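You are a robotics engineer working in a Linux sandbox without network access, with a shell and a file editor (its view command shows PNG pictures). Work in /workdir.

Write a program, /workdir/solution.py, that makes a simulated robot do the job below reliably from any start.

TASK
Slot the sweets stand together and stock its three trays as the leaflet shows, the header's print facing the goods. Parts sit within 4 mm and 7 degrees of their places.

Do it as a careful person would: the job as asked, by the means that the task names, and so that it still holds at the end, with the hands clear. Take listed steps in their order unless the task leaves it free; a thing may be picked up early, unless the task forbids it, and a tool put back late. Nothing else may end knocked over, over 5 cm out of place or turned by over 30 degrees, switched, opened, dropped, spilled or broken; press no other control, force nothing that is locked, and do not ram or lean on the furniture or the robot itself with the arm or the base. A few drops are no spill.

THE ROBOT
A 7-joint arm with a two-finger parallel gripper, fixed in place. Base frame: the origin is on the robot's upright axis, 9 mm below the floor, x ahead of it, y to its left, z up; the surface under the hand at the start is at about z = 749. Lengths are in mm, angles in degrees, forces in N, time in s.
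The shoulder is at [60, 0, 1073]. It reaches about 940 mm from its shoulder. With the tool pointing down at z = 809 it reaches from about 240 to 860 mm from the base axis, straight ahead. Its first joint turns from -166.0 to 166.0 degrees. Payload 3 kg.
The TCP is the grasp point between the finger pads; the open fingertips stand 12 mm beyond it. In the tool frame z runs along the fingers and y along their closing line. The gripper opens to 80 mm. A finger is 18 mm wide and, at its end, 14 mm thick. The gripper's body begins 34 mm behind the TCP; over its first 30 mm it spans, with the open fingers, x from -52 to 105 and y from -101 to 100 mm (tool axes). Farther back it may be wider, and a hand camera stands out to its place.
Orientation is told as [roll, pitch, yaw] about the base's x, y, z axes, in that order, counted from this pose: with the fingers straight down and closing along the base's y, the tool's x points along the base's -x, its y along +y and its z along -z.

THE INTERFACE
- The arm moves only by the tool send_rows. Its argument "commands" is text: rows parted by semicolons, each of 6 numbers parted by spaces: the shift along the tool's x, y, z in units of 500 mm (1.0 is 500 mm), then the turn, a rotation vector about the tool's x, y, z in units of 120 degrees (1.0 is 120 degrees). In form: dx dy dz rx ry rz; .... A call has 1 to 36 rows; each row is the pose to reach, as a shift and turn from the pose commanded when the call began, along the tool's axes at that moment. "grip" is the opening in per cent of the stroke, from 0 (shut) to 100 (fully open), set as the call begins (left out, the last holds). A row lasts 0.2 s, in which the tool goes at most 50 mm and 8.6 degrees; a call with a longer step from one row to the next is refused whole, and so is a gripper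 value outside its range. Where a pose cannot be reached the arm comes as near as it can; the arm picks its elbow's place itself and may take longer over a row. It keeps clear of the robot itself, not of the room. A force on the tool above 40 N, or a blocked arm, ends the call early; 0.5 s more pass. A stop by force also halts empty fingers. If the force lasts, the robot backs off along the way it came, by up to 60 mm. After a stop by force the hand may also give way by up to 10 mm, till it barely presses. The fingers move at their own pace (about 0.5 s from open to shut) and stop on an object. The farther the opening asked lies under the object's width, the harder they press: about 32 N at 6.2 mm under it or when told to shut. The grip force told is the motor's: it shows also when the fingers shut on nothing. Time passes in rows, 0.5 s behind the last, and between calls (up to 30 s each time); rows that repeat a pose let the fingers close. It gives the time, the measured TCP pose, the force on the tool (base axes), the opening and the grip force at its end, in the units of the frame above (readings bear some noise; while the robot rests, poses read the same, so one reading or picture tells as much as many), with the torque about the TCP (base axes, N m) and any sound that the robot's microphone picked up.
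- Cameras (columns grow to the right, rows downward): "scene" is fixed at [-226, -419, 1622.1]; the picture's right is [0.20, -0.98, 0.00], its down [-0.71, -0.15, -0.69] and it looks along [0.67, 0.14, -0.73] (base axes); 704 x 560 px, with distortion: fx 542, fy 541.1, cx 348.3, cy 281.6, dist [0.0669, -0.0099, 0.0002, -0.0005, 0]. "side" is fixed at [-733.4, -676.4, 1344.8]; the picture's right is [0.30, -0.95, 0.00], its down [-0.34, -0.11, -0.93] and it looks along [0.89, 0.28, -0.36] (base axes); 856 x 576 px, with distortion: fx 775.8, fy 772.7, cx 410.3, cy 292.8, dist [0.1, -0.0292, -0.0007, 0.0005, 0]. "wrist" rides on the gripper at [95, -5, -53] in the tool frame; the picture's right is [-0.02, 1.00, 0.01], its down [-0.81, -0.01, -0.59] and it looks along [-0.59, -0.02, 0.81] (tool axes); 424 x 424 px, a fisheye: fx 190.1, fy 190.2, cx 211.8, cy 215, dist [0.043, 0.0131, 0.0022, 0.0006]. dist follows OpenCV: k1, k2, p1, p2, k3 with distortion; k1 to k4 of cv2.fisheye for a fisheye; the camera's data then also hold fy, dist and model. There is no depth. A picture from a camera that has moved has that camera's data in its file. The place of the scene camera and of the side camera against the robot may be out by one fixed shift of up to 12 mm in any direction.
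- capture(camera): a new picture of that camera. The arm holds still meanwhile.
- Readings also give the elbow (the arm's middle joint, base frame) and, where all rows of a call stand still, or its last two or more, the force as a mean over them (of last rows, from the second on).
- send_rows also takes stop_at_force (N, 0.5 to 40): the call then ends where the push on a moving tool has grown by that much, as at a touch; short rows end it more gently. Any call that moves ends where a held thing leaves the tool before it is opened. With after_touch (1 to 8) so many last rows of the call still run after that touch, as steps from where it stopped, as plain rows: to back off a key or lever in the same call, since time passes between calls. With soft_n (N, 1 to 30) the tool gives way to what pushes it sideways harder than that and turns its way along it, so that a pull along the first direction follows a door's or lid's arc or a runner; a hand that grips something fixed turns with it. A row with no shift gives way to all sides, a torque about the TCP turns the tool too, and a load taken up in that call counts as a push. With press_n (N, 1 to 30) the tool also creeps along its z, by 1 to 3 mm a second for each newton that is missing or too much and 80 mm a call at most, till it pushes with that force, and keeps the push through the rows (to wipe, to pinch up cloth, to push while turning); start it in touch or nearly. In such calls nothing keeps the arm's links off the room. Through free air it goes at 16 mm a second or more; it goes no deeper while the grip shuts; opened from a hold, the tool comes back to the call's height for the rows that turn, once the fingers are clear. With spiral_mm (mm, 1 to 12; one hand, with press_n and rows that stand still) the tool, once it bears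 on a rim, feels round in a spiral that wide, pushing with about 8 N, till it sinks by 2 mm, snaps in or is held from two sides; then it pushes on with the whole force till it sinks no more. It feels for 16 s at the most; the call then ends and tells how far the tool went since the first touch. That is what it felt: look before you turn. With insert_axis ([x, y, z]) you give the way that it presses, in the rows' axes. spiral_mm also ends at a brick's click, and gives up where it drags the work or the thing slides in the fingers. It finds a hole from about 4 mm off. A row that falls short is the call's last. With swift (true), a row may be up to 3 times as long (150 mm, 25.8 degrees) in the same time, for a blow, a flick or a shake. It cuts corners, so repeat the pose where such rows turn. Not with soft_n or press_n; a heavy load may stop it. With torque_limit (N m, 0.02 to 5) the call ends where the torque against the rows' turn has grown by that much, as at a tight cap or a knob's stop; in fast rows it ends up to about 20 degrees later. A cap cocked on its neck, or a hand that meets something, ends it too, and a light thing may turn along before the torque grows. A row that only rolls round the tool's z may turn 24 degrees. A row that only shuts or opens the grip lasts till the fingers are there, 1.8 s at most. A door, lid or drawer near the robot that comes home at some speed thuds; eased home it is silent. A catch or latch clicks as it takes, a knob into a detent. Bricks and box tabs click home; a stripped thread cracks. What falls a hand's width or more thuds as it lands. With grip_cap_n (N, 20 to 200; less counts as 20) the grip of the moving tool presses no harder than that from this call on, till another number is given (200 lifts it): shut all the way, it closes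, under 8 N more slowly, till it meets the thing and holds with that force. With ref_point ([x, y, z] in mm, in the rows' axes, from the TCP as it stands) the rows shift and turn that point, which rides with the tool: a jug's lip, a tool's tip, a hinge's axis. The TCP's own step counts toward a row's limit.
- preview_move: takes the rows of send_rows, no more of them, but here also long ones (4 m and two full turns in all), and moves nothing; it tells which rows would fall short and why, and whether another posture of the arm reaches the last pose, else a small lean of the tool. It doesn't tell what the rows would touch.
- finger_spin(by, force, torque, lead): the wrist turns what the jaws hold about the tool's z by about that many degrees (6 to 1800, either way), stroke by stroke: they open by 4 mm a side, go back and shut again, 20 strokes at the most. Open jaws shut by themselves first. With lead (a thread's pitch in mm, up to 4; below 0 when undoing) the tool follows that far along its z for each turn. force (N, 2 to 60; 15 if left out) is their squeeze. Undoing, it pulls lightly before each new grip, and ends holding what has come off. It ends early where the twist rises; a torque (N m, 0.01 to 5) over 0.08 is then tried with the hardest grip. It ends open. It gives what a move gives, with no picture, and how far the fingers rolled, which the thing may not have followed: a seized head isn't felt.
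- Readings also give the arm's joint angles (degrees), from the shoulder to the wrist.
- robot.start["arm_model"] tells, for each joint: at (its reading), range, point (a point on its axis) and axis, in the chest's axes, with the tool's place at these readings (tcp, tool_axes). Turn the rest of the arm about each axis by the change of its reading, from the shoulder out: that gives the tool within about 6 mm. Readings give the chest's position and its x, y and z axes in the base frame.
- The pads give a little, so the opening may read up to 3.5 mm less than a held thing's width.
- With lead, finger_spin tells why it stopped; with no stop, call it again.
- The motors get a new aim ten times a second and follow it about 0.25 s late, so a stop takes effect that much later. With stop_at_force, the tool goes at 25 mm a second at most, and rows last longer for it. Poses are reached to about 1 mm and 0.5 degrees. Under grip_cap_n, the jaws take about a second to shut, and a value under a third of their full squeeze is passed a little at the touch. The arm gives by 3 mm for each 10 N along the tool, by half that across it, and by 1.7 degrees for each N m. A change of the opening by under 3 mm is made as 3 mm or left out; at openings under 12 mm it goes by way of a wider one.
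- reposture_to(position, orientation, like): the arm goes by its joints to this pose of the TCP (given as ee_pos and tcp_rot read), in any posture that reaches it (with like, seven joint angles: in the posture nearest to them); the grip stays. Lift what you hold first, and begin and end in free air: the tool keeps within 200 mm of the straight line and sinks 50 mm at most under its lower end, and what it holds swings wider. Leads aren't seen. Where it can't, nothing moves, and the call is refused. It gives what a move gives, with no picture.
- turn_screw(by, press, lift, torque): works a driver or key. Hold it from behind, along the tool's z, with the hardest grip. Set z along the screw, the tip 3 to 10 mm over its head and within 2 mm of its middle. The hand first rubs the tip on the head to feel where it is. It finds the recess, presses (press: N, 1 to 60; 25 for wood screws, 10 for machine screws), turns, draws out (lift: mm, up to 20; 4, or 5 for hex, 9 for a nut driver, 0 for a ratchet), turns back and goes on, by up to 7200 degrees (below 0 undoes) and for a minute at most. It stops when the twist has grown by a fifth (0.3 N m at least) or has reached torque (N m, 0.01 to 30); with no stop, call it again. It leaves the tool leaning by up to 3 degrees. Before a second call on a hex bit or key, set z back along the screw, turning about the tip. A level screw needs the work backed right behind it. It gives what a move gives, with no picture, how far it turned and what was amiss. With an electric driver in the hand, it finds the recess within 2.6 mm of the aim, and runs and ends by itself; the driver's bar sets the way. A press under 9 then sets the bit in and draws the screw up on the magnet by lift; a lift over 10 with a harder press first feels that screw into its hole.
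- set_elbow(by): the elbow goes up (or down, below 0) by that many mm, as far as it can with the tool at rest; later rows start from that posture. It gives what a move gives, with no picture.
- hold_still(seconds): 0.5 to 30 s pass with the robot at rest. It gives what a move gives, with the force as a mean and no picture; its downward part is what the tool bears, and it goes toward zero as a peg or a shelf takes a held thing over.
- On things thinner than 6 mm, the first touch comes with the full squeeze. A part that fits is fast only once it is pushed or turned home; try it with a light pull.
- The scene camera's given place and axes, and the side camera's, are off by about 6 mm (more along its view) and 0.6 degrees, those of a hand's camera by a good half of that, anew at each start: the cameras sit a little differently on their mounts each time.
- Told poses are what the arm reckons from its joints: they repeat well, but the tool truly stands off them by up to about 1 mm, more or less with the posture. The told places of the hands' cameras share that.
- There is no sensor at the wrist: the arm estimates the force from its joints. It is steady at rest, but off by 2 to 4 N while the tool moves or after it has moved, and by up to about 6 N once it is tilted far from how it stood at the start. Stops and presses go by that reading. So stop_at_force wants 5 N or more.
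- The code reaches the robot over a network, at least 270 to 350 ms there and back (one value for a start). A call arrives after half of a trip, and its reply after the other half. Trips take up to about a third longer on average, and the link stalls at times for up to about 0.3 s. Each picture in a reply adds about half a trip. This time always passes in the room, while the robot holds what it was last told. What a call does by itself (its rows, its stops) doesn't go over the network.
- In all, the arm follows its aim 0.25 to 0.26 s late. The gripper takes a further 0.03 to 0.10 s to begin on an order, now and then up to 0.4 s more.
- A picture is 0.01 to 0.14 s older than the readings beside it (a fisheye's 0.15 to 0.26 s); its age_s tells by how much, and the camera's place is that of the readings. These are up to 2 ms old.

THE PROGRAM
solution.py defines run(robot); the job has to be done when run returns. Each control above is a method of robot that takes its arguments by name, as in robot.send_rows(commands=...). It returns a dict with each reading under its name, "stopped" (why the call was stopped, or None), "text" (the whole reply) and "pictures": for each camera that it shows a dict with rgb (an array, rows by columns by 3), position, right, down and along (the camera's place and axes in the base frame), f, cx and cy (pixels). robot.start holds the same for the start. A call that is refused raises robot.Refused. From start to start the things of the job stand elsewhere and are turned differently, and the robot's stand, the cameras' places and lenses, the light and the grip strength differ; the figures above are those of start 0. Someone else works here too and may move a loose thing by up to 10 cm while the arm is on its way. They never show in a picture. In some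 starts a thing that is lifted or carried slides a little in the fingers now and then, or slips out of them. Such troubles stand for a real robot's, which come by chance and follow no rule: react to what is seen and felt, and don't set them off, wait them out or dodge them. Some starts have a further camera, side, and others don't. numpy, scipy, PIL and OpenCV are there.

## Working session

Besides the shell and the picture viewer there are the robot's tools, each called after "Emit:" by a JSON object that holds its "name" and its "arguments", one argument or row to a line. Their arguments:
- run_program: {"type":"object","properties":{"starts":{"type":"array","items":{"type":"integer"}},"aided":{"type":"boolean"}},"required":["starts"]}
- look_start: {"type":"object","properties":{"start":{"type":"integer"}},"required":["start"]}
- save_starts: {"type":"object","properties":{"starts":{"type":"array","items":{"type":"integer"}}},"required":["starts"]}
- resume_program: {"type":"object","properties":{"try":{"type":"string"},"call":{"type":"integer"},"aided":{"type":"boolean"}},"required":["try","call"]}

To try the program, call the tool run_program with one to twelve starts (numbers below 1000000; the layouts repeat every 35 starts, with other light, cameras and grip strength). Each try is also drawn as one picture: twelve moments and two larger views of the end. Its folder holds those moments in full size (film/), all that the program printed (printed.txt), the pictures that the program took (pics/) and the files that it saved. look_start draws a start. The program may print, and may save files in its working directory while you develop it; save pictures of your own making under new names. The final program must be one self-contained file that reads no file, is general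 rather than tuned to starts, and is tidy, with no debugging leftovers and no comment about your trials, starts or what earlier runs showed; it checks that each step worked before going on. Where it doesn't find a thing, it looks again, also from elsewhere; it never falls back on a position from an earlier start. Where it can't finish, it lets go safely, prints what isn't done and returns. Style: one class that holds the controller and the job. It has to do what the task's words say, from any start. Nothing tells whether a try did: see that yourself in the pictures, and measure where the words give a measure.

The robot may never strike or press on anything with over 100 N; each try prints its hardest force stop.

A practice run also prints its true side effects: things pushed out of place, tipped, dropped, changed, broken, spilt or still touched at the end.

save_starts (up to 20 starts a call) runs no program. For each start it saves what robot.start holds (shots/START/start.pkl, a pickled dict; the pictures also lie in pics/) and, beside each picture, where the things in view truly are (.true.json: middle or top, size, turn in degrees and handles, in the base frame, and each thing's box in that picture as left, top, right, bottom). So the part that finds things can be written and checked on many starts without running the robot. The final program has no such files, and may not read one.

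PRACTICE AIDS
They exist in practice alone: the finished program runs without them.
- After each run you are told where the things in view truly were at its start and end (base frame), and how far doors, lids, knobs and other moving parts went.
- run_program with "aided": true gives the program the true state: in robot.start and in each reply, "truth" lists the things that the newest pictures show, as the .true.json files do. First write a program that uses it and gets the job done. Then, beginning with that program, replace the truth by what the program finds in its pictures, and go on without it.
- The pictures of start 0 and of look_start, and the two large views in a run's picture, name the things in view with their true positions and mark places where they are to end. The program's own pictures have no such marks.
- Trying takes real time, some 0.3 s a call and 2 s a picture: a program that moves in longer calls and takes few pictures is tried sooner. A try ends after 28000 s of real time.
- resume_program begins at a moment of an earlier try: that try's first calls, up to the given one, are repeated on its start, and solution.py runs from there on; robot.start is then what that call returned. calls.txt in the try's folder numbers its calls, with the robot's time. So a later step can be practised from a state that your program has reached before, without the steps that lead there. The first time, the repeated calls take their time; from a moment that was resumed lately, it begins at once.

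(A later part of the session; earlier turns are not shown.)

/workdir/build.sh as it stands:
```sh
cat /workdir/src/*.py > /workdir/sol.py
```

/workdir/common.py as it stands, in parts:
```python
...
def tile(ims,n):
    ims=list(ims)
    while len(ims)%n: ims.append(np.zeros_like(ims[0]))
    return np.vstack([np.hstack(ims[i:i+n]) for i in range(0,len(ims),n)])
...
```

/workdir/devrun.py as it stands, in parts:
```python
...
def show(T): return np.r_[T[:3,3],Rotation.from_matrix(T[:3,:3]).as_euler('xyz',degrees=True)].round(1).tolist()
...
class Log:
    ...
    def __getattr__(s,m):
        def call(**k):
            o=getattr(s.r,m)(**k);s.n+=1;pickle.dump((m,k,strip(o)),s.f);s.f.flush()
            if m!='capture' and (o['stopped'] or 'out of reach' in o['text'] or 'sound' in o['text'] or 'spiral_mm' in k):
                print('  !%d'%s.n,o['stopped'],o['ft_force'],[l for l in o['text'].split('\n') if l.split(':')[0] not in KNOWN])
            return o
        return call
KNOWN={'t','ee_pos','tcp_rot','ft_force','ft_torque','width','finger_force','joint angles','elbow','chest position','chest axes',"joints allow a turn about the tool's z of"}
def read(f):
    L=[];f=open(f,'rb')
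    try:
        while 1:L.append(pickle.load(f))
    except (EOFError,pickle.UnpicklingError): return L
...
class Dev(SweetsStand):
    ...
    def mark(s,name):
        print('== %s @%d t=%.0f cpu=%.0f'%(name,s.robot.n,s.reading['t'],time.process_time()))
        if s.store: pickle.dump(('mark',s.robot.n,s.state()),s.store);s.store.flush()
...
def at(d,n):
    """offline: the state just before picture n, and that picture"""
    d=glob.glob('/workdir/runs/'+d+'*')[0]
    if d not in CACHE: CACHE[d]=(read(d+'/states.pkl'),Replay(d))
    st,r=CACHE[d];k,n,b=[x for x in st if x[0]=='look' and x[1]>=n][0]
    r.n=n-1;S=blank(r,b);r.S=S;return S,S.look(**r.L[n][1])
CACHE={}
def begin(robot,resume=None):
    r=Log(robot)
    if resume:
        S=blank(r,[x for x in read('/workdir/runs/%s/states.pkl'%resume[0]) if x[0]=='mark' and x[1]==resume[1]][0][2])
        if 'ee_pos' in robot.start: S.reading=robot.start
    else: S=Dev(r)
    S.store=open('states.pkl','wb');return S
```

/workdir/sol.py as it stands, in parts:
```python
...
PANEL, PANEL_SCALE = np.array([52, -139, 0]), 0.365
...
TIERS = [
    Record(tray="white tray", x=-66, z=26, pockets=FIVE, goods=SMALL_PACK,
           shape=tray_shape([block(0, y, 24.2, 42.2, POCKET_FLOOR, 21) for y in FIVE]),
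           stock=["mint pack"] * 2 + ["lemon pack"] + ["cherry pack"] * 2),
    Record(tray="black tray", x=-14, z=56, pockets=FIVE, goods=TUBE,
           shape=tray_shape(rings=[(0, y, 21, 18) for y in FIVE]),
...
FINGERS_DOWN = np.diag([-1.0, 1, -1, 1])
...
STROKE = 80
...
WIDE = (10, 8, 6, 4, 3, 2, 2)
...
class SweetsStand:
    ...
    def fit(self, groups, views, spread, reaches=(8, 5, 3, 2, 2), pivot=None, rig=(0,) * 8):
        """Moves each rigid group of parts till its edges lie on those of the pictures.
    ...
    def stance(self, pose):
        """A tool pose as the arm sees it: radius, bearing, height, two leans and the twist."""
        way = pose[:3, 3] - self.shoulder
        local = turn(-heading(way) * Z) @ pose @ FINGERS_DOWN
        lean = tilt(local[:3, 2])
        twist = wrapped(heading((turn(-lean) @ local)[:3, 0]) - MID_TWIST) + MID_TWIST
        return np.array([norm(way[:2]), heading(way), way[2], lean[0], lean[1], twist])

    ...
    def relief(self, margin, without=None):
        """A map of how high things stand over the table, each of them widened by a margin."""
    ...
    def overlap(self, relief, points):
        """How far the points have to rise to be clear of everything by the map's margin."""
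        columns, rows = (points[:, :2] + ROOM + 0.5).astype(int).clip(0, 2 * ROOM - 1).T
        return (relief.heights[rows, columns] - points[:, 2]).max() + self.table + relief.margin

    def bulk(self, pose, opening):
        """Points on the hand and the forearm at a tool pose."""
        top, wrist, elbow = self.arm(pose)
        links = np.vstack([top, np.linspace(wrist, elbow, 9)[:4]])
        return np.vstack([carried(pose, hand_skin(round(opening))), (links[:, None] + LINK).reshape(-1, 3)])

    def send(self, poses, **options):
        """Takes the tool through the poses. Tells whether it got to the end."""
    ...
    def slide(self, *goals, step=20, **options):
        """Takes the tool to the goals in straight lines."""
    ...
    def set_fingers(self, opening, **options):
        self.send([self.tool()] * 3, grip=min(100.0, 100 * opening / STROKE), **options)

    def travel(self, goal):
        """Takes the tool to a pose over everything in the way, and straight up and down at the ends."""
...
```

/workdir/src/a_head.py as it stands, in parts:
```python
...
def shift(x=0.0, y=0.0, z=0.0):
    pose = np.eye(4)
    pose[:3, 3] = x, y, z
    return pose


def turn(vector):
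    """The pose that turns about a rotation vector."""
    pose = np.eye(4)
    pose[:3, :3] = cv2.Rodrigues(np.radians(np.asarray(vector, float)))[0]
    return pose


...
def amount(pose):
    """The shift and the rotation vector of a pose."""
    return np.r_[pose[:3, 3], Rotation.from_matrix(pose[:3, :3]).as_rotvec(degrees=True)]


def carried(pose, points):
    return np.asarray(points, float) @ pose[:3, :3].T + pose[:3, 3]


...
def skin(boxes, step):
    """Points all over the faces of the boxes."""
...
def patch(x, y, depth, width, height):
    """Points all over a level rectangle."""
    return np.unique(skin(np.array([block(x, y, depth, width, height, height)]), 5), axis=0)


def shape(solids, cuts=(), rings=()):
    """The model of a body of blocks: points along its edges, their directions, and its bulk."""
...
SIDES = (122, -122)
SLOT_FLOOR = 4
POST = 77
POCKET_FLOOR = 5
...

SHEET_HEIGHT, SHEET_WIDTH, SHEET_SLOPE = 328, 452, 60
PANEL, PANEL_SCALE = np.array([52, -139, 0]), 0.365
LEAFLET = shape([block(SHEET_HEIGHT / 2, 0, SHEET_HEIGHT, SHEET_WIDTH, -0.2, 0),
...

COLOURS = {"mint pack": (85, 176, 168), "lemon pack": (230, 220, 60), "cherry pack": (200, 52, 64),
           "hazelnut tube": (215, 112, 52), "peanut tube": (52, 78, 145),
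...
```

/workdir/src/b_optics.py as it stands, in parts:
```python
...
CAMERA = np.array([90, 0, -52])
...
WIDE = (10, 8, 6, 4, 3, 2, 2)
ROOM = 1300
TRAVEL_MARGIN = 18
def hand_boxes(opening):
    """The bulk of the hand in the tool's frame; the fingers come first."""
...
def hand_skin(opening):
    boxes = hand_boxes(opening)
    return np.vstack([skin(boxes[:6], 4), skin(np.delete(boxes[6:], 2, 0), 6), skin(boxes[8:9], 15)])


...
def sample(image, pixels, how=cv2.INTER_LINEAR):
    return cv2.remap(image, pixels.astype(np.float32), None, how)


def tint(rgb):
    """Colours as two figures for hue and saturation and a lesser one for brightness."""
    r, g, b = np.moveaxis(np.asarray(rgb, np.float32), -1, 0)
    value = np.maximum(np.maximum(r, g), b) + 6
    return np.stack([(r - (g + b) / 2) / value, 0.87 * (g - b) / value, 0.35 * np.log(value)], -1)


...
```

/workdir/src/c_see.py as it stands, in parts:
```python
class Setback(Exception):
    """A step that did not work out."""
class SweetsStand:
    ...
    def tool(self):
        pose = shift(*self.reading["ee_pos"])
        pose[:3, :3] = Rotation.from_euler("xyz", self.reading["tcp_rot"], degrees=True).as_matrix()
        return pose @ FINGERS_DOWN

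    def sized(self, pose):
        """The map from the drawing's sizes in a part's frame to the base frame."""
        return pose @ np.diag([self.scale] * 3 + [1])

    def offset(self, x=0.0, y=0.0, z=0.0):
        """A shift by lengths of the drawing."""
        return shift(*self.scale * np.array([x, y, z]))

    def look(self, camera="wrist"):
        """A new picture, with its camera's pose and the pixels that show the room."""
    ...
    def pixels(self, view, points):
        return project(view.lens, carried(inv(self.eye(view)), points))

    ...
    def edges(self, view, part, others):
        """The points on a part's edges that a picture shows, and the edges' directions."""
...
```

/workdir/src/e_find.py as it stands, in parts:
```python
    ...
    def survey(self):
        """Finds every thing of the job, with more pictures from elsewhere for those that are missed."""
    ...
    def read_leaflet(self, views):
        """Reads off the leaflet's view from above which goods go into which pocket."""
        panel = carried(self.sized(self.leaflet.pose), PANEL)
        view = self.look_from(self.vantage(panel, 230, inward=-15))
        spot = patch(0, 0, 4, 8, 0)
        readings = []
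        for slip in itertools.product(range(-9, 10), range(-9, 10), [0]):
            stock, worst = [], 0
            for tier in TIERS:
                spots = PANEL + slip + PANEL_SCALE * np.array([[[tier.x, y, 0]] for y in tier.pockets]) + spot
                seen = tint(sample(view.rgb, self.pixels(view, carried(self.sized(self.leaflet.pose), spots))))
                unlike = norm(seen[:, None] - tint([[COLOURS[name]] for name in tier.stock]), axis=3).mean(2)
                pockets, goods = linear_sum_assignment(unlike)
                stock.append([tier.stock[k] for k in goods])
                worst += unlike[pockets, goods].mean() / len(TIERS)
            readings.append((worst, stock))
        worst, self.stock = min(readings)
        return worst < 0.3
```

Emit:
{"name": "run_program", "arguments": {
  "starts": [2,0,1,32],
  "aided": true
}}

```text
start 2: the program crashed; ended at 166 s after 64 calls; force stops 0; side effects: none; picture: runs/006_start2/film.png
truly, at the start (base frame, mm): side board middle [615.0, 308.0, 825.0], turned -14.0 degrees; side board middle [647.0, 300.0, 825.0], turned -14.0 degrees; white stand tray middle [451.0, 300.0, 746.0], turned -111.0 degrees; mint gum pack middle [458.0, -384.0, 764.0], turned 22.0 degrees; mint gum pack middle [538.0, -435.0, 764.0], turned -41.0 degrees; lemon drop pack middle [356.0, 120.0, 764.0], turned 132.0 degrees; cherry drop pack middle [476.0, -285.0, 764.0], turned -66.0 degrees; cherry drop pack middle [261.0, -304.0, 764.0], turned -15.0 degrees; black stand tray middle [373.0, 376.0, 746.0], turned -108.0 degrees; hazelnut tube middle [205.0, -454.0, 772.0], turned 29.0 degrees; peanut tube middle [341.0, -216.0, 772.0], turned 153.0 degrees; raisin tube middle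 [296.0, -77.0, 772.0], turned 155.0 degrees; peanut tube middle [277.0, -210.0, 772.0], turned 41.0 degrees; hazelnut tube middle [532.0, -282.0, 772.0], turned 158.0 degrees; brown stand tray middle [542.0, 263.0, 746.0], turned -97.0 degrees; rose delight pack middle [404.0, -537.0, 771.0], turned -137.0 degrees
truly, at the end (base frame, mm): side board middle [615.0, 308.0, 825.0], turned -14.0 degrees; side board middle [647.0, 300.0, 825.0], turned -14.0 degrees; white stand tray middle [451.0, 300.0, 746.0], turned -111.0 degrees; mint gum pack middle [458.0, -384.0, 764.0], turned 22.0 degrees; mint gum pack middle [538.0, -435.0, 764.0], turned -41.0 degrees; lemon drop pack middle [356.0, 120.0, 764.0], turned 132.0 degrees; cherry drop pack middle [476.0, -285.0, 764.0], turned -66.0 degrees; cherry drop pack middle [261.0, -304.0, 764.0], turned -15.0 degrees; black stand tray middle [373.0, 376.0, 746.0], turned -108.0 degrees; hazelnut tube middle [205.0, -454.0, 772.0], turned 29.0 degrees; peanut tube middle [341.0, -216.0, 772.0], turned 153.0 degrees; raisin tube middle [296.0, -77.0, 772.0], turned 155.0 degrees; peanut tube middle [277.0, -210.0, 772.0], turned 41.0 degrees; hazelnut tube middle [532.0, -282.0, 772.0], turned 158.0 degrees; brown stand tray middle [542.0, 263.0, 746.0], turned -97.0 degrees; rose delight pack middle [404.0, -537.0, 771.0], turned -137.0 degrees
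Traceback (most recent call last):
  File "solution.py", line 5, in run
    S.survey();S.mark('surveyed')
    ~~~~~~~~^^
  File "/workdir/sol.py", line 689, in survey
    raise Setback(f"cannot make out the {what}")
sol.Setback: cannot make out the order of the goods

start 0: the program crashed; ended at 169 s after 65 calls; force stops 0; side effects: none; picture: runs/006_start0/film.png
truly, at the start (base frame, mm): side board middle [891.0, -168.0, 840.0], turned -77.0 degrees; side board middle [899.0, -201.0, 840.0], turned -77.0 degrees; white stand tray middle [807.0, -40.0, 759.0], turned -126.0 degrees; mint gum pack middle [413.0, -689.0, 778.0], turned -106.0 degrees; mint gum pack middle [173.0, -663.0, 778.0], turned 176.0 degrees; lemon drop pack middle [292.0, -704.0, 778.0], turned -169.0 degrees; cherry drop pack middle [793.0, -302.0, 778.0], turned 114.0 degrees; cherry drop pack middle [529.0, -549.0, 778.0], turned -72.0 degrees; black stand tray middle [689.0, 62.0, 759.0], turned -127.0 degrees; hazelnut tube middle [404.0, -411.0, 785.0], turned -151.0 degrees; peanut tube middle [206.0, -480.0, 785.0], turned -18.0 degrees; raisin tube middle [519.0, -124.0, 785.0], turned 129.0 degrees; peanut tube middle [343.0, -484.0, 785.0], turned 139.0 degrees; hazelnut tube middle [455.0, -488.0, 785.0], turned 47.0 degrees; brown stand tray middle [743.0, 12.0, 759.0], turned -131.0 degrees; rose delight pack middle [360.0, -607.0, 785.0], turned -113.0 degrees
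truly, at the end (base frame, mm): side board middle [891.0, -168.0, 840.0], turned -77.0 degrees; side board middle [899.0, -201.0, 840.0], turned -77.0 degrees; white stand tray middle [807.0, -40.0, 759.0], turned -126.0 degrees; mint gum pack middle [413.0, -689.0, 778.0], turned -106.0 degrees; mint gum pack middle [173.0, -663.0, 778.0], turned 176.0 degrees; lemon drop pack middle [292.0, -704.0, 778.0], turned -169.0 degrees; cherry drop pack middle [793.0, -302.0, 778.0], turned 114.0 degrees; cherry drop pack middle [529.0, -549.0, 778.0], turned -72.0 degrees; black stand tray middle [689.0, 62.0, 759.0], turned -127.0 degrees; hazelnut tube middle [404.0, -411.0, 785.0], turned -151.0 degrees; peanut tube middle [206.0, -480.0, 785.0], turned -18.0 degrees; raisin tube middle [519.0, -124.0, 785.0], turned 129.0 degrees; peanut tube middle [343.0, -484.0, 785.0], turned 139.0 degrees; hazelnut tube middle [455.0, -488.0, 785.0], turned 47.0 degrees; brown stand tray middle [743.0, 12.0, 759.0], turned -131.0 degrees; rose delight pack middle [360.0, -607.0, 785.0], turned -113.0 degrees
Traceback (most recent call last):
  File "solution.py", line 5, in run
    S.survey();S.mark('surveyed')
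    ~~~~~~~~^^
  File "/workdir/sol.py", line 689, in survey
    raise Setback(f"cannot make out the {what}")
sol.Setback: cannot make out the order of the goods

start 1: the program ran to its end; ended at 97 s after 31 calls; force stops 0; side effects: none; picture: runs/006_start1/film.png
truly, at the start (base frame, mm): side board middle [712.0, 428.0, 833.0], turned 34.0 degrees; side board middle [739.0, 447.0, 833.0], turned 34.0 degrees; white stand tray middle [400.0, 507.0, 753.0], turned -71.0 degrees; mint gum pack middle [763.0, 104.0, 772.0], turned -37.0 degrees; mint gum pack middle [560.0, -359.0, 772.0], turned 134.0 degrees; lemon drop pack middle [752.0, -6.0, 772.0], turned -13.0 degrees; cherry drop pack middle [575.0, -28.0, 772.0], turned -1.0 degrees; cherry drop pack middle [726.0, -388.0, 772.0], turned 67.0 degrees; black stand tray middle [325.0, 454.0, 753.0], turned -77.0 degrees; hazelnut tube middle [511.0, -171.0, 779.0], turned 53.0 degrees; peanut tube middle [748.0, -292.0, 779.0], turned 61.0 degrees; raisin tube middle [494.0, -77.0, 779.0], turned -138.0 degrees; peanut tube middle [569.0, -81.0, 779.0], turned -7.0 degrees; hazelnut tube middle [658.0, -234.0, 779.0], turned -48.0 degrees; brown stand tray middle [521.0, 505.0, 753.0], turned -92.0 degrees; rose delight pack middle [660.0, -65.0, 779.0], turned -136.0 degrees
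truly, at the end (base frame, mm): side board middle [712.0, 428.0, 833.0], turned 34.0 degrees; side board middle [739.0, 447.0, 833.0], turned 34.0 degrees; white stand tray middle [400.0, 507.0, 753.0], turned -71.0 degrees; mint gum pack middle [763.0, 104.0, 772.0], turned -37.0 degrees; mint gum pack middle [560.0, -359.0, 772.0], turned 134.0 degrees; lemon drop pack middle [752.0, -6.0, 772.0], turned -13.0 degrees; cherry drop pack middle [575.0, -28.0, 772.0], turned -1.0 degrees; cherry drop pack middle [726.0, -388.0, 772.0], turned 67.0 degrees; black stand tray middle [325.0, 454.0, 753.0], turned -77.0 degrees; hazelnut tube middle [511.0, -171.0, 779.0], turned 53.0 degrees; peanut tube middle [748.0, -292.0, 779.0], turned 61.0 degrees; raisin tube middle [494.0, -77.0, 779.0], turned -138.0 degrees; peanut tube middle [569.0, -81.0, 779.0], turned -7.0 degrees; hazelnut tube middle [658.0, -234.0, 779.0], turned -48.0 degrees; brown stand tray middle [521.0, 505.0, 753.0], turned -92.0 degrees; rose delight pack middle [660.0, -65.0, 779.0], turned -136.0 degrees
== surveyed @31 t=96 cpu=30
743.213082149469 0.9480502806414484 [['min', 'min', 'lem', 'che', 'che'], ['haz', 'pea', 'rai', 'pea', 'haz'], ['ros', 'pis', 'pis', 'ros']]

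start 32: the program ran to its end; ended at 100 s after 33 calls; force stops 0; side effects: none; picture: runs/006_start32/film.png
truly, at the start (base frame, mm): side board middle [207.0, 813.0, 826.0], turned -159.0 degrees; side board middle [240.0, 825.0, 826.0], turned -159.0 degrees; white stand tray middle [71.0, 726.0, 743.0], turned -48.0 degrees; mint gum pack middle [560.0, 191.0, 762.0], turned -84.0 degrees; mint gum pack middle [636.0, 305.0, 762.0], turned 159.0 degrees; lemon drop pack middle [630.0, 401.0, 762.0], turned 180.0 degrees; cherry drop pack middle [618.0, 19.0, 762.0], turned 175.0 degrees; cherry drop pack middle [509.0, 23.0, 762.0], turned 103.0 degrees; black stand tray middle [15.0, 665.0, 743.0], turned 137.0 degrees; hazelnut tube middle [669.0, 184.0, 770.0], turned 32.0 degrees; peanut tube middle [723.0, 214.0, 770.0], turned 134.0 degrees; raisin tube middle [202.0, 317.0, 770.0], turned 45.0 degrees; peanut tube middle [389.0, 206.0, 770.0], turned 67.0 degrees; hazelnut tube middle [509.0, 363.0, 770.0], turned -108.0 degrees; brown stand tray middle [14.0, 504.0, 743.0], turned 131.0 degrees; rose delight pack middle [511.0, 498.0, 769.0], turned 78.0 degrees
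truly, at the end (base frame, mm): side board middle [207.0, 813.0, 826.0], turned -159.0 degrees; side board middle [240.0, 825.0, 826.0], turned -159.0 degrees; white stand tray middle [71.0, 726.0, 743.0], turned -48.0 degrees; mint gum pack middle [560.0, 191.0, 762.0], turned -84.0 degrees; mint gum pack middle [636.0, 305.0, 762.0], turned 159.0 degrees; lemon drop pack middle [630.0, 401.0, 762.0], turned 180.0 degrees; cherry drop pack middle [618.0, 19.0, 762.0], turned 175.0 degrees; cherry drop pack middle [509.0, 23.0, 762.0], turned 103.0 degrees; black stand tray middle [15.0, 665.0, 743.0], turned 137.0 degrees; hazelnut tube middle [669.0, 184.0, 770.0], turned 32.0 degrees; peanut tube middle [723.0, 214.0, 770.0], turned 134.0 degrees; raisin tube middle [202.0, 317.0, 770.0], turned 45.0 degrees; peanut tube middle [389.0, 206.0, 770.0], turned 67.0 degrees; hazelnut tube middle [509.0, 363.0, 770.0], turned -108.0 degrees; brown stand tray middle [14.0, 504.0, 743.0], turned 131.0 degrees; rose delight pack middle [511.0, 498.0, 769.0], turned 78.0 degrees
== surveyed @33 t=99 cpu=31
731.3734481390774 0.9907355764424051 [['min', 'min', 'lem', 'che', 'che'], ['haz', 'pea', 'rai', 'pea', 'haz'], ['ros', 'pis', 'pis', 'ros']]
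```

```bash
cd /workdir && cat > off.py <<'EOF'
from devrun import *
from common import tile,truth
def overlay(S,view,parts=None,f=2,crop=None,gain=1):
    im=cv2.resize(np.asarray(view.lens['rgb'])[...,::-1],None,fx=f,fy=f,interpolation=cv2.INTER_CUBIC)
    im=np.clip(im*float(gain),0,255).astype(np.uint8)
    for p in (S.parts if parts is None else parts):
        P,_=S.edges(view,p,S.parts)
        for x,y in np.round((S.pixels(view,P)+.5)*f-.5).astype(int): im[y,x]=(0,255,0) if p is not S.held else (255,255,0)
    if crop: im=im[crop[1]*f:crop[3]*f,crop[0]*f:crop[2]*f].copy()
    cv2.putText(im,str(view.n),(0,15),0,.6,(0,255,255),2)
    return im
def save(ims,n): cv2.imwrite('/workdir/v/a.png',tile(ims,n))
def looks(d):
    at(d,0);return [x[1] for x in CACHE[glob.glob('/workdir/runs/'+d+'*')[0]][0] if x[0]=='look']
EOF
python3 - <<'EOF'
from off import *
ims=[]
for d in ['006_start2','006_start0','006_start1','006_start32']:
    S,v=at(d,looks(d)[12])
    u,w=np.meshgrid(np.arange(-65,-235,-.4)[:424],np.arange(135,-35,-.4)[:424]);G=carried(S.sized(S.leaflet.pose),np.stack([w,u,0*u],-1))
    o=sample(v.lens['rgb'],S.pixels(v,G),cv2.INTER_CUBIC)[...,::-1].copy()
    for t in TIERS:
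        for y in t.pockets:
            p=PANEL+PANEL_SCALE*np.array([t.x,y,0]);cv2.circle(o,(int((-65-p[1])/.4),int((135-p[0])/.4)),2,(0,255,0),-1)
    ims+=[overlay(S,v,f=1),o]
    r=[p for p in S.parts if p.name=='rack'][0]
    print([show(inv(r.pose)@p.pose) for p in S.parts if p.name in('header','side board')],S.scale)
save(ims,4)
EOF
```

```text
[[33.0, -0.6, 4.6, -0.1, -0.0, 0.0], [-0.1, 0.2, 4.7, 0.2, 0.1, 89.9], [-32.6, -0.6, 4.8, 0.0, 0.0, 90.0]] 0.9345877773070417
[[33.2, -1.3, 4.8, -0.6, 0.2, 0.1], [0.2, -1.4, 4.8, -0.0, 0.4, 90.0], [-33.3, -1.2, 4.9, 0.1, 0.4, 90.1]] 0.9542919619220296
[[32.7, -0.1, 4.4, -0.1, 0.5, 0.2], [-0.6, -1.4, 4.8, 0.5, 0.3, 90.1], [-32.6, 0.1, 5.1, 0.6, 0.0, 90.0]] 0.9480502806414484
[[35.8, 1.1, 4.9, -0.2, 0.2, -0.3], [0.5, 0.3, 5.0, -0.2, -0.3, -90.0], [-34.8, 0.3, 5.2, -0.4, -0.4, -90.0]] 0.9907355764424051
```

View /workdir/v/a.png

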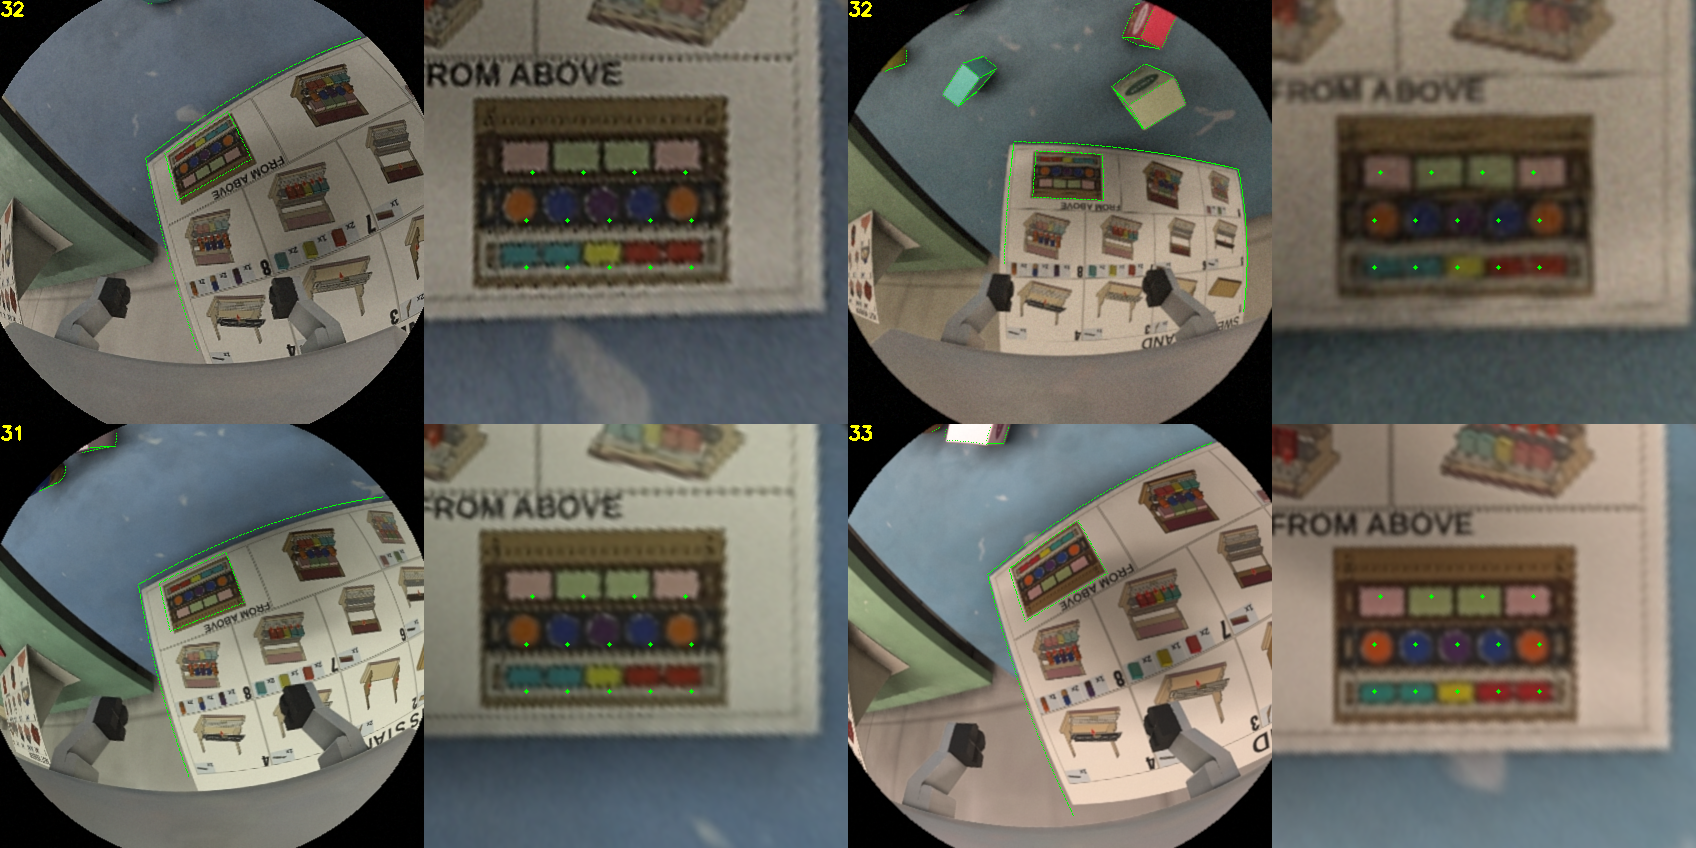

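```bash
cd /workdir && python3 - <<'EOF'
p='/workdir/src/e_find.py';s=open(p).read()
s=s.replace('''        spot = patch(0, 0, 4, 8, 0)
''','''        self.fit([[self.leaflet]], [view], (6, 6, 6, 1, 2, 1), WIDE)

        def printed(points):
            return sample(view.rgb, self.pixels(view, carried(self.sized(self.leaflet.pose), points)))

        paper = np.median(printed(PANEL + patch(0, 65, 60, 6, 0)[None])[0], axis=0)
        spot = patch(0, 0, 4, 8, 0)
''')
s=s.replace("seen = tint(sample(view.rgb, self.pixels(view, carried(self.sized(self.leaflet.pose), spots))))","seen = tint(printed(spots) * 255 / paper)")
s=s.replace('''        worst, self.stock = min(readings)
''','''        worst, self.stock = min(readings)
        print(worst)
''')
open(p,'w').write(s)
p='/workdir/src/a_head.py';s=open(p).read()
s=s.replace("np.array([52, -139, 0])","np.array([50, -139, 0])").replace("= 328, 452, 60","= 320, 452, 60")
s=s.replace('''COLOURS = {''','''# How the parts are handled. A hold is a place for the fingers, the hand's turn and its lean there,
# the width between the fingers and a cost. twins are the turns after which a part is as good as
# before, entry is how deep it goes into its seat and drop how much of that it may go by itself.
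HANDLING = {
    "side board": Record(twins=[0], entry=14, drop=0, squeeze=200, holds=[
        ((30, 0, 88), 0, lean, 6, -lean / 10) for lean in (-30, -38, -46)] + [
        ((POST, 0, 172), yaw, lean, 6, 12 + yaw / 30 + abs(lean) / 10)
        for yaw in (0, 180) for lean in (-40, -20, 0, 20)]),
    "header": Record(twins=[0], entry=50, drop=0, squeeze=200, holds=[
        ((0, y * side, 91), 90 * side, lean, 4, abs(y - 30) / 10 + abs(lean) / 10)
        for side in (1, -1) for y in range(-120, 121, 30) for lean in range(-50, 51, 10)])}
for tier in TIERS:
    HANDLING[tier.tray] = Record(twins=[0, 180], entry=14, drop=0, squeeze=200, holds=[
        ((0, y, 16 + abs(lean) / 10), 90, lean, 48, abs(y) / 10 + abs(lean) / 10)
        for y in (0, 25, -25, 50, -50) for lean in range(-30, 31, 10)])
    HANDLING.update(dict.fromkeys(tier.stock, Record(
        twins=range(0, 360, 10 if tier.goods.round else 180), entry=16, drop=11, squeeze=20, holds=[
            ((0, 0, tier.goods.size[2] - depth), yaw, lean, tier.goods.size[1 - yaw // 90],
             (8 - depth) / 2 + abs(lean) / 10)
            for depth in (8, 4, 0, -2) for lean in (0, -12, 12, -24, 24, -36, 36, -48, 48)
            for yaw in ((0,) if tier.goods.round else (0, 90))])))

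COLOURS = {''')
open(p,'w').write(s)
EOF
cat > src/f_handle.py <<'EOF'

    # -------------------------------------------------------------------------------- handling

    def access(self, reliefs, pose, width, plays, drop=0.0):
        """The cheapest way to have the hand round a part at a tool pose: its cost, the fingers'
        opening and how far above the pose the hand has to stay."""
        slack = min(self.slack(pose), self.slack(shift(z=HOVER) @ pose))
        ways = [(np.inf, 0, 0)]
        for play in plays if slack > 0 else ():
            opening = min(width + play, STROKE)
            points = self.bulk(pose, opening)
            least, *more = [self.overlap(relief, points) for relief in reliefs]
            if least <= drop:
                rise = max(least, 0)
                tight = sum(3 * (lift - relief.margin > rise) for lift, relief in zip(more, reliefs[1:]))
                twist = abs(self.stance(pose)[5]) / 200
                ways.append((tight + rise / 2 + 16 / play + 20 / (slack + 5) + twist, opening, rise))
        return min(ways)

    def plan(self, part, goal):
        """The best way to hold a part both where it is and at its goal, if there is one."""
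        how = HANDLING[part.name]
        reliefs = [self.relief(margin, part) for margin in (1, 3, 7)]
        best = None
        for place, yaw, lean, width, cost in sorted(how.holds, key=lambda hold: hold[-1]):
            if best and cost + 3 > best.cost:
                break
            hold = self.offset(*place) @ turn(yaw * Z) @ turn(lean * Y) @ FINGERS_DOWN
            width *= self.scale
            (taking, opening, _), first = min(
                (self.access(reliefs, part.pose @ turn(a * Z) @ hold, width, (18, 12, 7)), a) for a in how.twins)
            if taking == np.inf:
                continue
            (putting, release, rise), last = min(
                (self.access(reliefs, goal @ turn(a * Z) @ hold, width, (10, 5), how.drop), a) for a in how.twins)
            if cost + taking + putting < (best.cost if best else np.inf):
                best = Record(cost=cost + taking + putting, hold=turn(first * Z) @ hold, twin=turn((last - first) * Z),
                              width=width, opening=opening, release=release, rise=rise,
                              note=(place, yaw, lean, first, last))
        return best

    def stand(self):
        return [self.base] + [part for part in self.parts if getattr(part, "seated", False)]

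    def pick(self, part, plan):
        self.set_fingers(plan.opening)
        self.travel(shift(z=HOVER) @ part.pose @ plan.hold)
        quality, = self.fit([[part]], [self.look()], (4, 4, 0.3, 0.3, 0.3, 3))
        if quality < 0.4:
            raise Setback("not there")
        self.slide(shift(z=HOVER - 15) @ part.pose @ plan.hold)
        if not self.slide(part.pose @ plan.hold, step=5, stop_at_force=8):
            raise Setback("touch")
        self.send([self.tool()] * 6, grip=0, grip_cap_n=HANDLING[part.name].squeeze)
        print("   width", self.reading["width"], plan.width, self.reading["finger_force"], self.reading["ft_force"])
        self.held = part
        self.fit([[part]], [self.look()], (2, 1, 2, 1, 2, 1), pivot=self.tool())
        self.slide(shift(z=30) @ self.tool(), step=5, stop_at_force=15)
        self.fit([[part]], [self.look()], (2, 1, 2, 1, 2, 1), pivot=self.tool())

    def sight(self):
        view = self.look()
        self.fit([self.stand()], [view], (3, 3, 0.5, 0.2, 0.2, 1), (5, 3, 2, 2))
        self.fit([[self.held]], [view], (2, 1, 2, 1, 2, 1), (5, 3, 2, 2), pivot=self.tool())

    def put(self, part, seat, plan):
        how = HANDLING[part.name]
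        entry = how.entry * self.scale

        def over(height):
            return shift(z=height) @ self.base.pose @ seat @ plan.twin @ inv(part.pose) @ self.tool()

        def off():
            return amount(inv(self.base.pose @ seat) @ part.pose @ inv(plan.twin)).round(2)

        points = carried(self.sized(self.base.pose @ seat), skin(part.shape.boxes, 4))
        self.travel(over(max(entry, self.overlap(self.relief(8, part), points)) + 12))
        self.sight()
        self.slide(over(off()[2]))
        self.slide(over(entry + 4), step=5, stop_at_force=8)
        self.sight()
        print("   off", off())
        self.slide(over(entry + 2))
        print("   off", off())
        self.slide(over(plan.rise or -2), step=2, stop_at_force=6)
        print("   down", off(), self.reading["ft_force"])
        if off()[2] > entry - 4:
            self.sight()
            self.send([self.tool()] * 10, press_n=8, spiral_mm=3, insert_axis=list(-self.tool()[2, :3]))
            print("   spiral", off(), self.reading["ft_force"])
        self.sight()
        print("   off", off())
        self.set_fingers(max(plan.release, 13))
        self.held = None
        self.slide(shift(z=HOVER) @ self.tool(), step=8)
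        part.seated = True
        view = self.look()
        part.pose = self.base.pose @ seat @ plan.twin
        self.fit([self.stand()], [view], (3, 3, 0.5, 0.2, 0.2, 1), (5, 3, 2, 2))
        self.fit([[part]], [view], (2, 2, 2, 2, 2, 2), (5, 3, 2, 2))
        part.pose = self.base.pose @ seat @ plan.twin

    def steps(self):
        steps = [("side board", self.offset(0, y, SLOT_FLOOR)) for y in SIDES]
        steps += [(tier.tray, self.offset(tier.x, 0, SLOT_FLOOR + tier.z)) for tier in TIERS]
        steps += [("header", self.offset(POST, 0, SLOT_FLOOR + 130))]
        steps += [(name, self.offset(tier.x, y, SLOT_FLOOR + tier.z + POCKET_FLOOR))
                  for tier, stock in zip(TIERS, self.stock) for name, y in zip(stock, tier.pockets)]
        return steps

    def install(self, name, seat):
        plans = [(self.plan(part, self.base.pose @ seat), part) for part in self.parts
                 if part.name == name and not getattr(part, "seated", False)]
        plan, part = min([p for p in plans if p[0]], key=lambda p: p[0].cost)
        print("   plan", plan.note, round(plan.cost, 1), plan.opening, plan.release, plan.rise)
        self.pick(part, plan)
        self.put(part, seat, plan)
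EOF
sh build.sh; python3 - <<'EOF'
from off import *
for d in ['006_start2','006_start0','006_start1','006_start32']:
    S,v=at(d,looks(d)[12]);S.look_from=lambda p:v;S.read_leaflet([]);print([[n[:3] for n in t] for t in S.stock])
    for name,seat in S.steps():
        t=time.time()
        plans=[(S.plan(p,S.base.pose@seat),p) for p in S.parts if p.name==name and not getattr(p,'seated',False)]
        ok=[p for p in plans if p[0]]
        pl,p=min(ok,key=lambda p:p[0].cost) if ok else plans[0]
        if not pl or d=='006_start2' or name in('side board','header'): print('  ',name,pl and (pl.note,round(pl.cost,1),round(pl.opening-pl.width),round(pl.release-pl.width),round(pl.rise,1)),round(time.time()-t,1))
        p.seated=True;p.pose=S.base.pose@seat
EOF
```

```text
0.1694682
[['min', 'min', 'lem', 'che', 'che'], ['haz', 'pea', 'rai', 'pea', 'haz'], ['ros', 'pis', 'pis', 'ros']]Traceback (most recent call last):
  File "<stdin>", line 6, in <module>
  File "/workdir/sol.py", line 865, in plan
    (taking, opening, _), first = min(
                                  ~~~^
        (self.access(reliefs, part.pose @ turn(a * Z) @ hold, width, (18, 12, 7)), a) for a in how.twins)
        ^^^^^^^^^^^^^^^^^^^^^^^^^^^^^^^^^^^^^^^^^^^^^^^^^^^^^^^^^^^^^^^^^^^^^^^^^^^^^^^^^^^^^^^^^^^^^^^^^
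  File "/workdir/sol.py", line 866, in <genexpr>
    (self.access(reliefs, part.pose @ turn(a * Z) @ hold, width, (18, 12, 7)), a) for a in how.twins)
     ~~~~~~~~~~~^^^^^^^^^^^^^^^^^^^^^^^^^^^^^^^^^^^^^^^^^^^^^^^^^^^^^^^^^^^^^
  File "/workdir/sol.py", line 842, in access
    slack = min(self.slack(pose), self.slack(shift(z=HOVER) @ pose))
                                                     ^^^^^
NameError: name 'HOVER' is not defined
```

```bash
cd /workdir && sed -i 's/^ROOM = 1300/HOVER = 45\nROOM = 1300/' src/b_optics.py && sh build.sh; cat > t4.py <<'EOF'
from off import *
for d in ['006_start2','006_start0','006_start1','006_start32']:
    S,v=at(d,looks(d)[12]);S.look_from=lambda p:v;S.read_leaflet([])
    for name,seat in S.steps():
        t=time.time()
        plans=[(S.plan(p,S.base.pose@seat),p) for p in S.parts if p.name==name and not getattr(p,'seated',False)]
        ok=[p for p in plans if p[0]]
        pl,p=min(ok,key=lambda p:p[0].cost) if ok else plans[0]
        if not pl or d=='006_start2' or name in('side board','header'): print('  ',name,pl and '%s %s %.1f %d %d %.1f'%(np.array(pl.note[0]),pl.note[1:],pl.cost,pl.opening-pl.width,pl.release-pl.width,pl.rise),round(time.time()-t,1))
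        p.seated=True;p.pose=S.base.pose@seat
EOF
python3 t4.py
```

```text
0.1694682
   side board [ 77   0 172] (0, 0, 0, 0) 16.6 7 10 0.0 0.1
   side board [ 77   0 172] (0, 0, 0, 0) 15.1 18 10 0.0 0.0
   white tray [ 0.  0. 16.] (90, 0, 180, 0) 3.8 18 10 0.0 0.0
   black tray [ 0.  0. 16.] (90, 0, 180, 0) 3.5 18 10 0.0 0.0
   brown tray [ 0. 50. 16.] (90, 0, 180, 0) 8.9 12 10 0.0 0.1
   header [ 0 30 91] (90, 0, 0, 0) 3.4 18 10 0.0 0.0
   mint pack [ 0.  0. 52.] (0, 0, 180, 0) 3.3 18 10 0.0 0.0
   mint pack [ 0.  0. 52.] (90, 0, 180, 0) 7.1 17 10 7.4 0.1
   lemon pack [ 0.  0. 52.] (90, 12, 180, 0) 10.1 17 10 9.0 0.1
   cherry pack [ 0.  0. 52.] (90, 0, 180, 0) 8.2 17 10 7.4 0.3
   cherry pack [ 0.  0. 56.] (90, 0, 180, 0) 13.1 7 10 3.7 0.2
   hazelnut tube [ 0.  0. 68.] (0, 0, 330, 30) 2.9 18 10 0.0 0.2
   peanut tube [ 0.  0. 68.] (0, -24, 100, 50) 12.9 18 10 0.0 3.3
   raisin tube [ 0.  0. 72.] (0, 24, 310, 130) 15.6 18 10 0.0 0.7
   peanut tube [ 0.  0. 68.] (0, 24, 320, 130) 12.3 18 10 0.0 1.4
   hazelnut tube [ 0.  0. 68.] (0, -12, 290, 50) 7.9 18 10 0.0 0.9
   rose pack [ 0.  0. 67.] (0, 12, 180, 180) 4.9 18 10 0.0 0.1
   pistachio pack None 0.4
   pistachio pack None 0.2
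   rose pack None 0.2
0.12743063
   side board [30  0 88] (0, -30, 0, 0) 13.3 7 10 0.0 0.0
   side board None 0.0
   header [  0 -60  91] (90, -20, 0, 0) 14.9 18 10 0.0 0.1
   cherry pack None 0.1
   pistachio pack None 0.4
   pistachio pack None 0.2
   rose pack None 0.3
0.107140265
   side board [30  0 88] (0, -30, 0, 0) 15.3 7 10 0.0 0.0
   side board None 0.0
   header None 0.1
   pistachio pack None 0.5
   pistachio pack None 0.2
   rose pack None 0.2
0.070250444
   side board [ 77   0 172] (180, 0, 0, 0) 22.5 12 10 0.0 0.0
   side board [ 77   0 172] (180, 0, 0, 0) 22.9 18 10 0.0 0.0
   header [  0 -30  91] (90, -20, 0, 0) 12.7 18 10 0.0 0.0
   pistachio pack None 0.4
   pistachio pack None 0.3
   rose pack None 0.2
```

```bash
cd /workdir && python3 - <<'EOF'
p='/workdir/src/a_head.py';s=open(p).read()
s=s.replace("((30, 0, 88), 0, lean, 6, -lean / 10) for lean in (-30, -38, -46)]","((x, 0, 92), 0, lean, 6, -lean / 10) for x, lean in [(27, -26), (30, -32), (32, -39), (32, -46)]]")
s=s.replace("for depth in (8, 4, 0, -2) for lean in (0, -12, 12, -24, 24, -36, 36, -48, 48)","for depth in (8, 4, 0, -3) for lean in (0, -7, 7, -15, 15, -24, 24, -36, 36, -48, 48)")
s=s.replace("drop=11","drop=11.5")
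open(p,'w').write(s)
p='/workdir/src/b_optics.py';s=open(p).read()
s=s.replace('''    boxes = hand_boxes(opening)
    return np.vstack([skin(boxes[:6], 4), skin(np.delete(boxes[6:], 2, 0), 6), skin(boxes[8:9], 15)])''','''    """Points on the hand and on the camera's line of sight to what it holds."""
    boxes = hand_boxes(opening)
    return np.vstack([skin(boxes[:6], 4), skin(np.delete(boxes[6:], 2, 0), 6), skin(boxes[8:9], 15),
                      np.linspace(CAMERA, [20, 0, -10], 20)])''')
open(p,'w').write(s)
p='/workdir/src/e_find.py';s=open(p).read()
s=s.replace("        print(worst)\n","")
open(p,'w').write(s)
EOF
sh build.sh; python3 t4.py | grep -v tube
cat > solution.py <<'EOF'
import sys; sys.path.insert(0,'/workdir')
from devrun import *
def run(robot):
    S=begin(robot)
    sys.stdout=open('out.txt','w',buffering=1)
    S.survey();S.quiet=False
    for name,seat in S.steps()[:6]:
        S.mark(name);S.install(name,seat)
    S.mark('end')
EOF
```

```text
   side board [27  0 92] (0, -26, 0, 0) 10.5 18 10 0.0 0.1
   side board [ 77   0 172] (0, 0, 0, 0) 15.1 18 10 0.0 0.0
   white tray [ 0.  0. 16.] (90, 0, 180, 0) 3.8 18 10 0.0 0.0
   black tray [ 0.  0. 16.] (90, 0, 180, 0) 3.5 18 10 0.0 0.0
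   brown tray [ 0. 50. 16.] (90, 0, 180, 0) 8.9 12 10 0.0 0.1
   header [ 0 30 91] (90, 0, 0, 0) 3.4 18 10 0.0 0.0
   mint pack [ 0.  0. 52.] (0, 0, 180, 0) 3.3 18 10 0.0 0.0
   mint pack [ 0.  0. 52.] (90, 0, 180, 0) 7.1 17 10 7.4 0.1
   lemon pack [ 0.  0. 52.] (90, 7, 180, 0) 9.8 17 10 8.4 0.1
   cherry pack [ 0.  0. 52.] (90, 0, 180, 0) 8.2 17 10 7.4 0.3
   cherry pack [ 0.  0. 56.] (90, 0, 180, 0) 13.1 7 10 3.7 0.2
   rose pack [ 0.  0. 75.] (0, -24, 180, 0) 10.0 18 10 0.0 0.5
   pistachio pack [ 0.  0. 78.] (0, 0, 180, 0) 13.6 18 10 10.2 0.5
   pistachio pack None 0.2
   rose pack [ 0.  0. 78.] (0, 0, 180, 0) 13.8 18 10 10.2 0.3
   side board [30  0 92] (0, -32, 0, 0) 12.7 7 10 0.0 0.0
   side board None 0.0
   header [  0 -60  91] (90, -20, 0, 0) 14.9 18 10 0.0 0.1
   cherry pack None 0.1
   side board [27  0 92] (0, -26, 0, 0) 11.6 7 10 0.0 0.0
   side board None 0.0
   header None 0.1
   side board [ 77   0 172] (180, 0, 0, 0) 22.5 12 10 0.0 0.0
   side board [ 77   0 172] (180, 0, 0, 0) 22.9 18 10 0.0 0.0
   header [  0 -30  91] (90, -20, 0, 0) 12.7 18 10 0.0 0.0
   pistachio pack None 0.2
```

Emit:
{"name": "run_program", "arguments": {
  "starts": [2],
  "aided": true
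}}

```text
start 2: the program ran to its end; ended at 324 s after 158 calls; force stops 0; side effects: none; picture: runs/007_start2/film.png
truly, at the start (base frame, mm): side board middle [615.0, 308.0, 825.0], turned -14.0 degrees; side board middle [647.0, 300.0, 825.0], turned -14.0 degrees; white stand tray middle [451.0, 300.0, 746.0], turned -111.0 degrees; mint gum pack middle [458.0, -384.0, 764.0], turned 22.0 degrees; mint gum pack middle [538.0, -435.0, 764.0], turned -41.0 degrees; lemon drop pack middle [356.0, 120.0, 764.0], turned 132.0 degrees; cherry drop pack middle [476.0, -285.0, 764.0], turned -66.0 degrees; cherry drop pack middle [261.0, -304.0, 764.0], turned -15.0 degrees; black stand tray middle [373.0, 376.0, 746.0], turned -108.0 degrees; hazelnut tube middle [205.0, -454.0, 772.0], turned 29.0 degrees; peanut tube middle [341.0, -216.0, 772.0], turned 153.0 degrees; raisin tube middle [296.0, -77.0, 772.0], turned 155.0 degrees; peanut tube middle [277.0, -210.0, 772.0], turned 41.0 degrees; hazelnut tube middle [532.0, -282.0, 772.0], turned 158.0 degrees; brown stand tray middle [542.0, 263.0, 746.0], turned -97.0 degrees; rose delight pack middle [404.0, -537.0, 771.0], turned -137.0 degrees
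truly, at the end (base frame, mm): side board middle [504.0, 77.0, 824.0], turned -111.0 degrees; side board middle [424.0, -137.0, 824.0], turned -110.0 degrees; white stand tray middle [406.0, -8.0, 774.0], turned -110.0 degrees; mint gum pack middle [458.0, -384.0, 764.0], turned 22.0 degrees; mint gum pack middle [538.0, -435.0, 764.0], turned -41.0 degrees; lemon drop pack middle [356.0, 120.0, 764.0], turned 132.0 degrees; cherry drop pack middle [476.0, -285.0, 764.0], turned -66.0 degrees; cherry drop pack middle [261.0, -304.0, 764.0], turned -15.0 degrees; black stand tray middle [452.0, -25.0, 802.0], turned -111.0 degrees; hazelnut tube middle [205.0, -454.0, 772.0], turned 29.0 degrees; peanut tube middle [341.0, -216.0, 772.0], turned 153.0 degrees; raisin tube middle [296.0, -77.0, 772.0], turned 155.0 degrees; peanut tube middle [277.0, -210.0, 772.0], turned 41.0 degrees; hazelnut tube middle [532.0, -282.0, 772.0], turned 158.0 degrees; brown stand tray middle [497.0, -42.0, 830.0], turned -110.0 degrees; rose delight pack middle [404.0, -537.0, 771.0], turned -137.0 degrees
```

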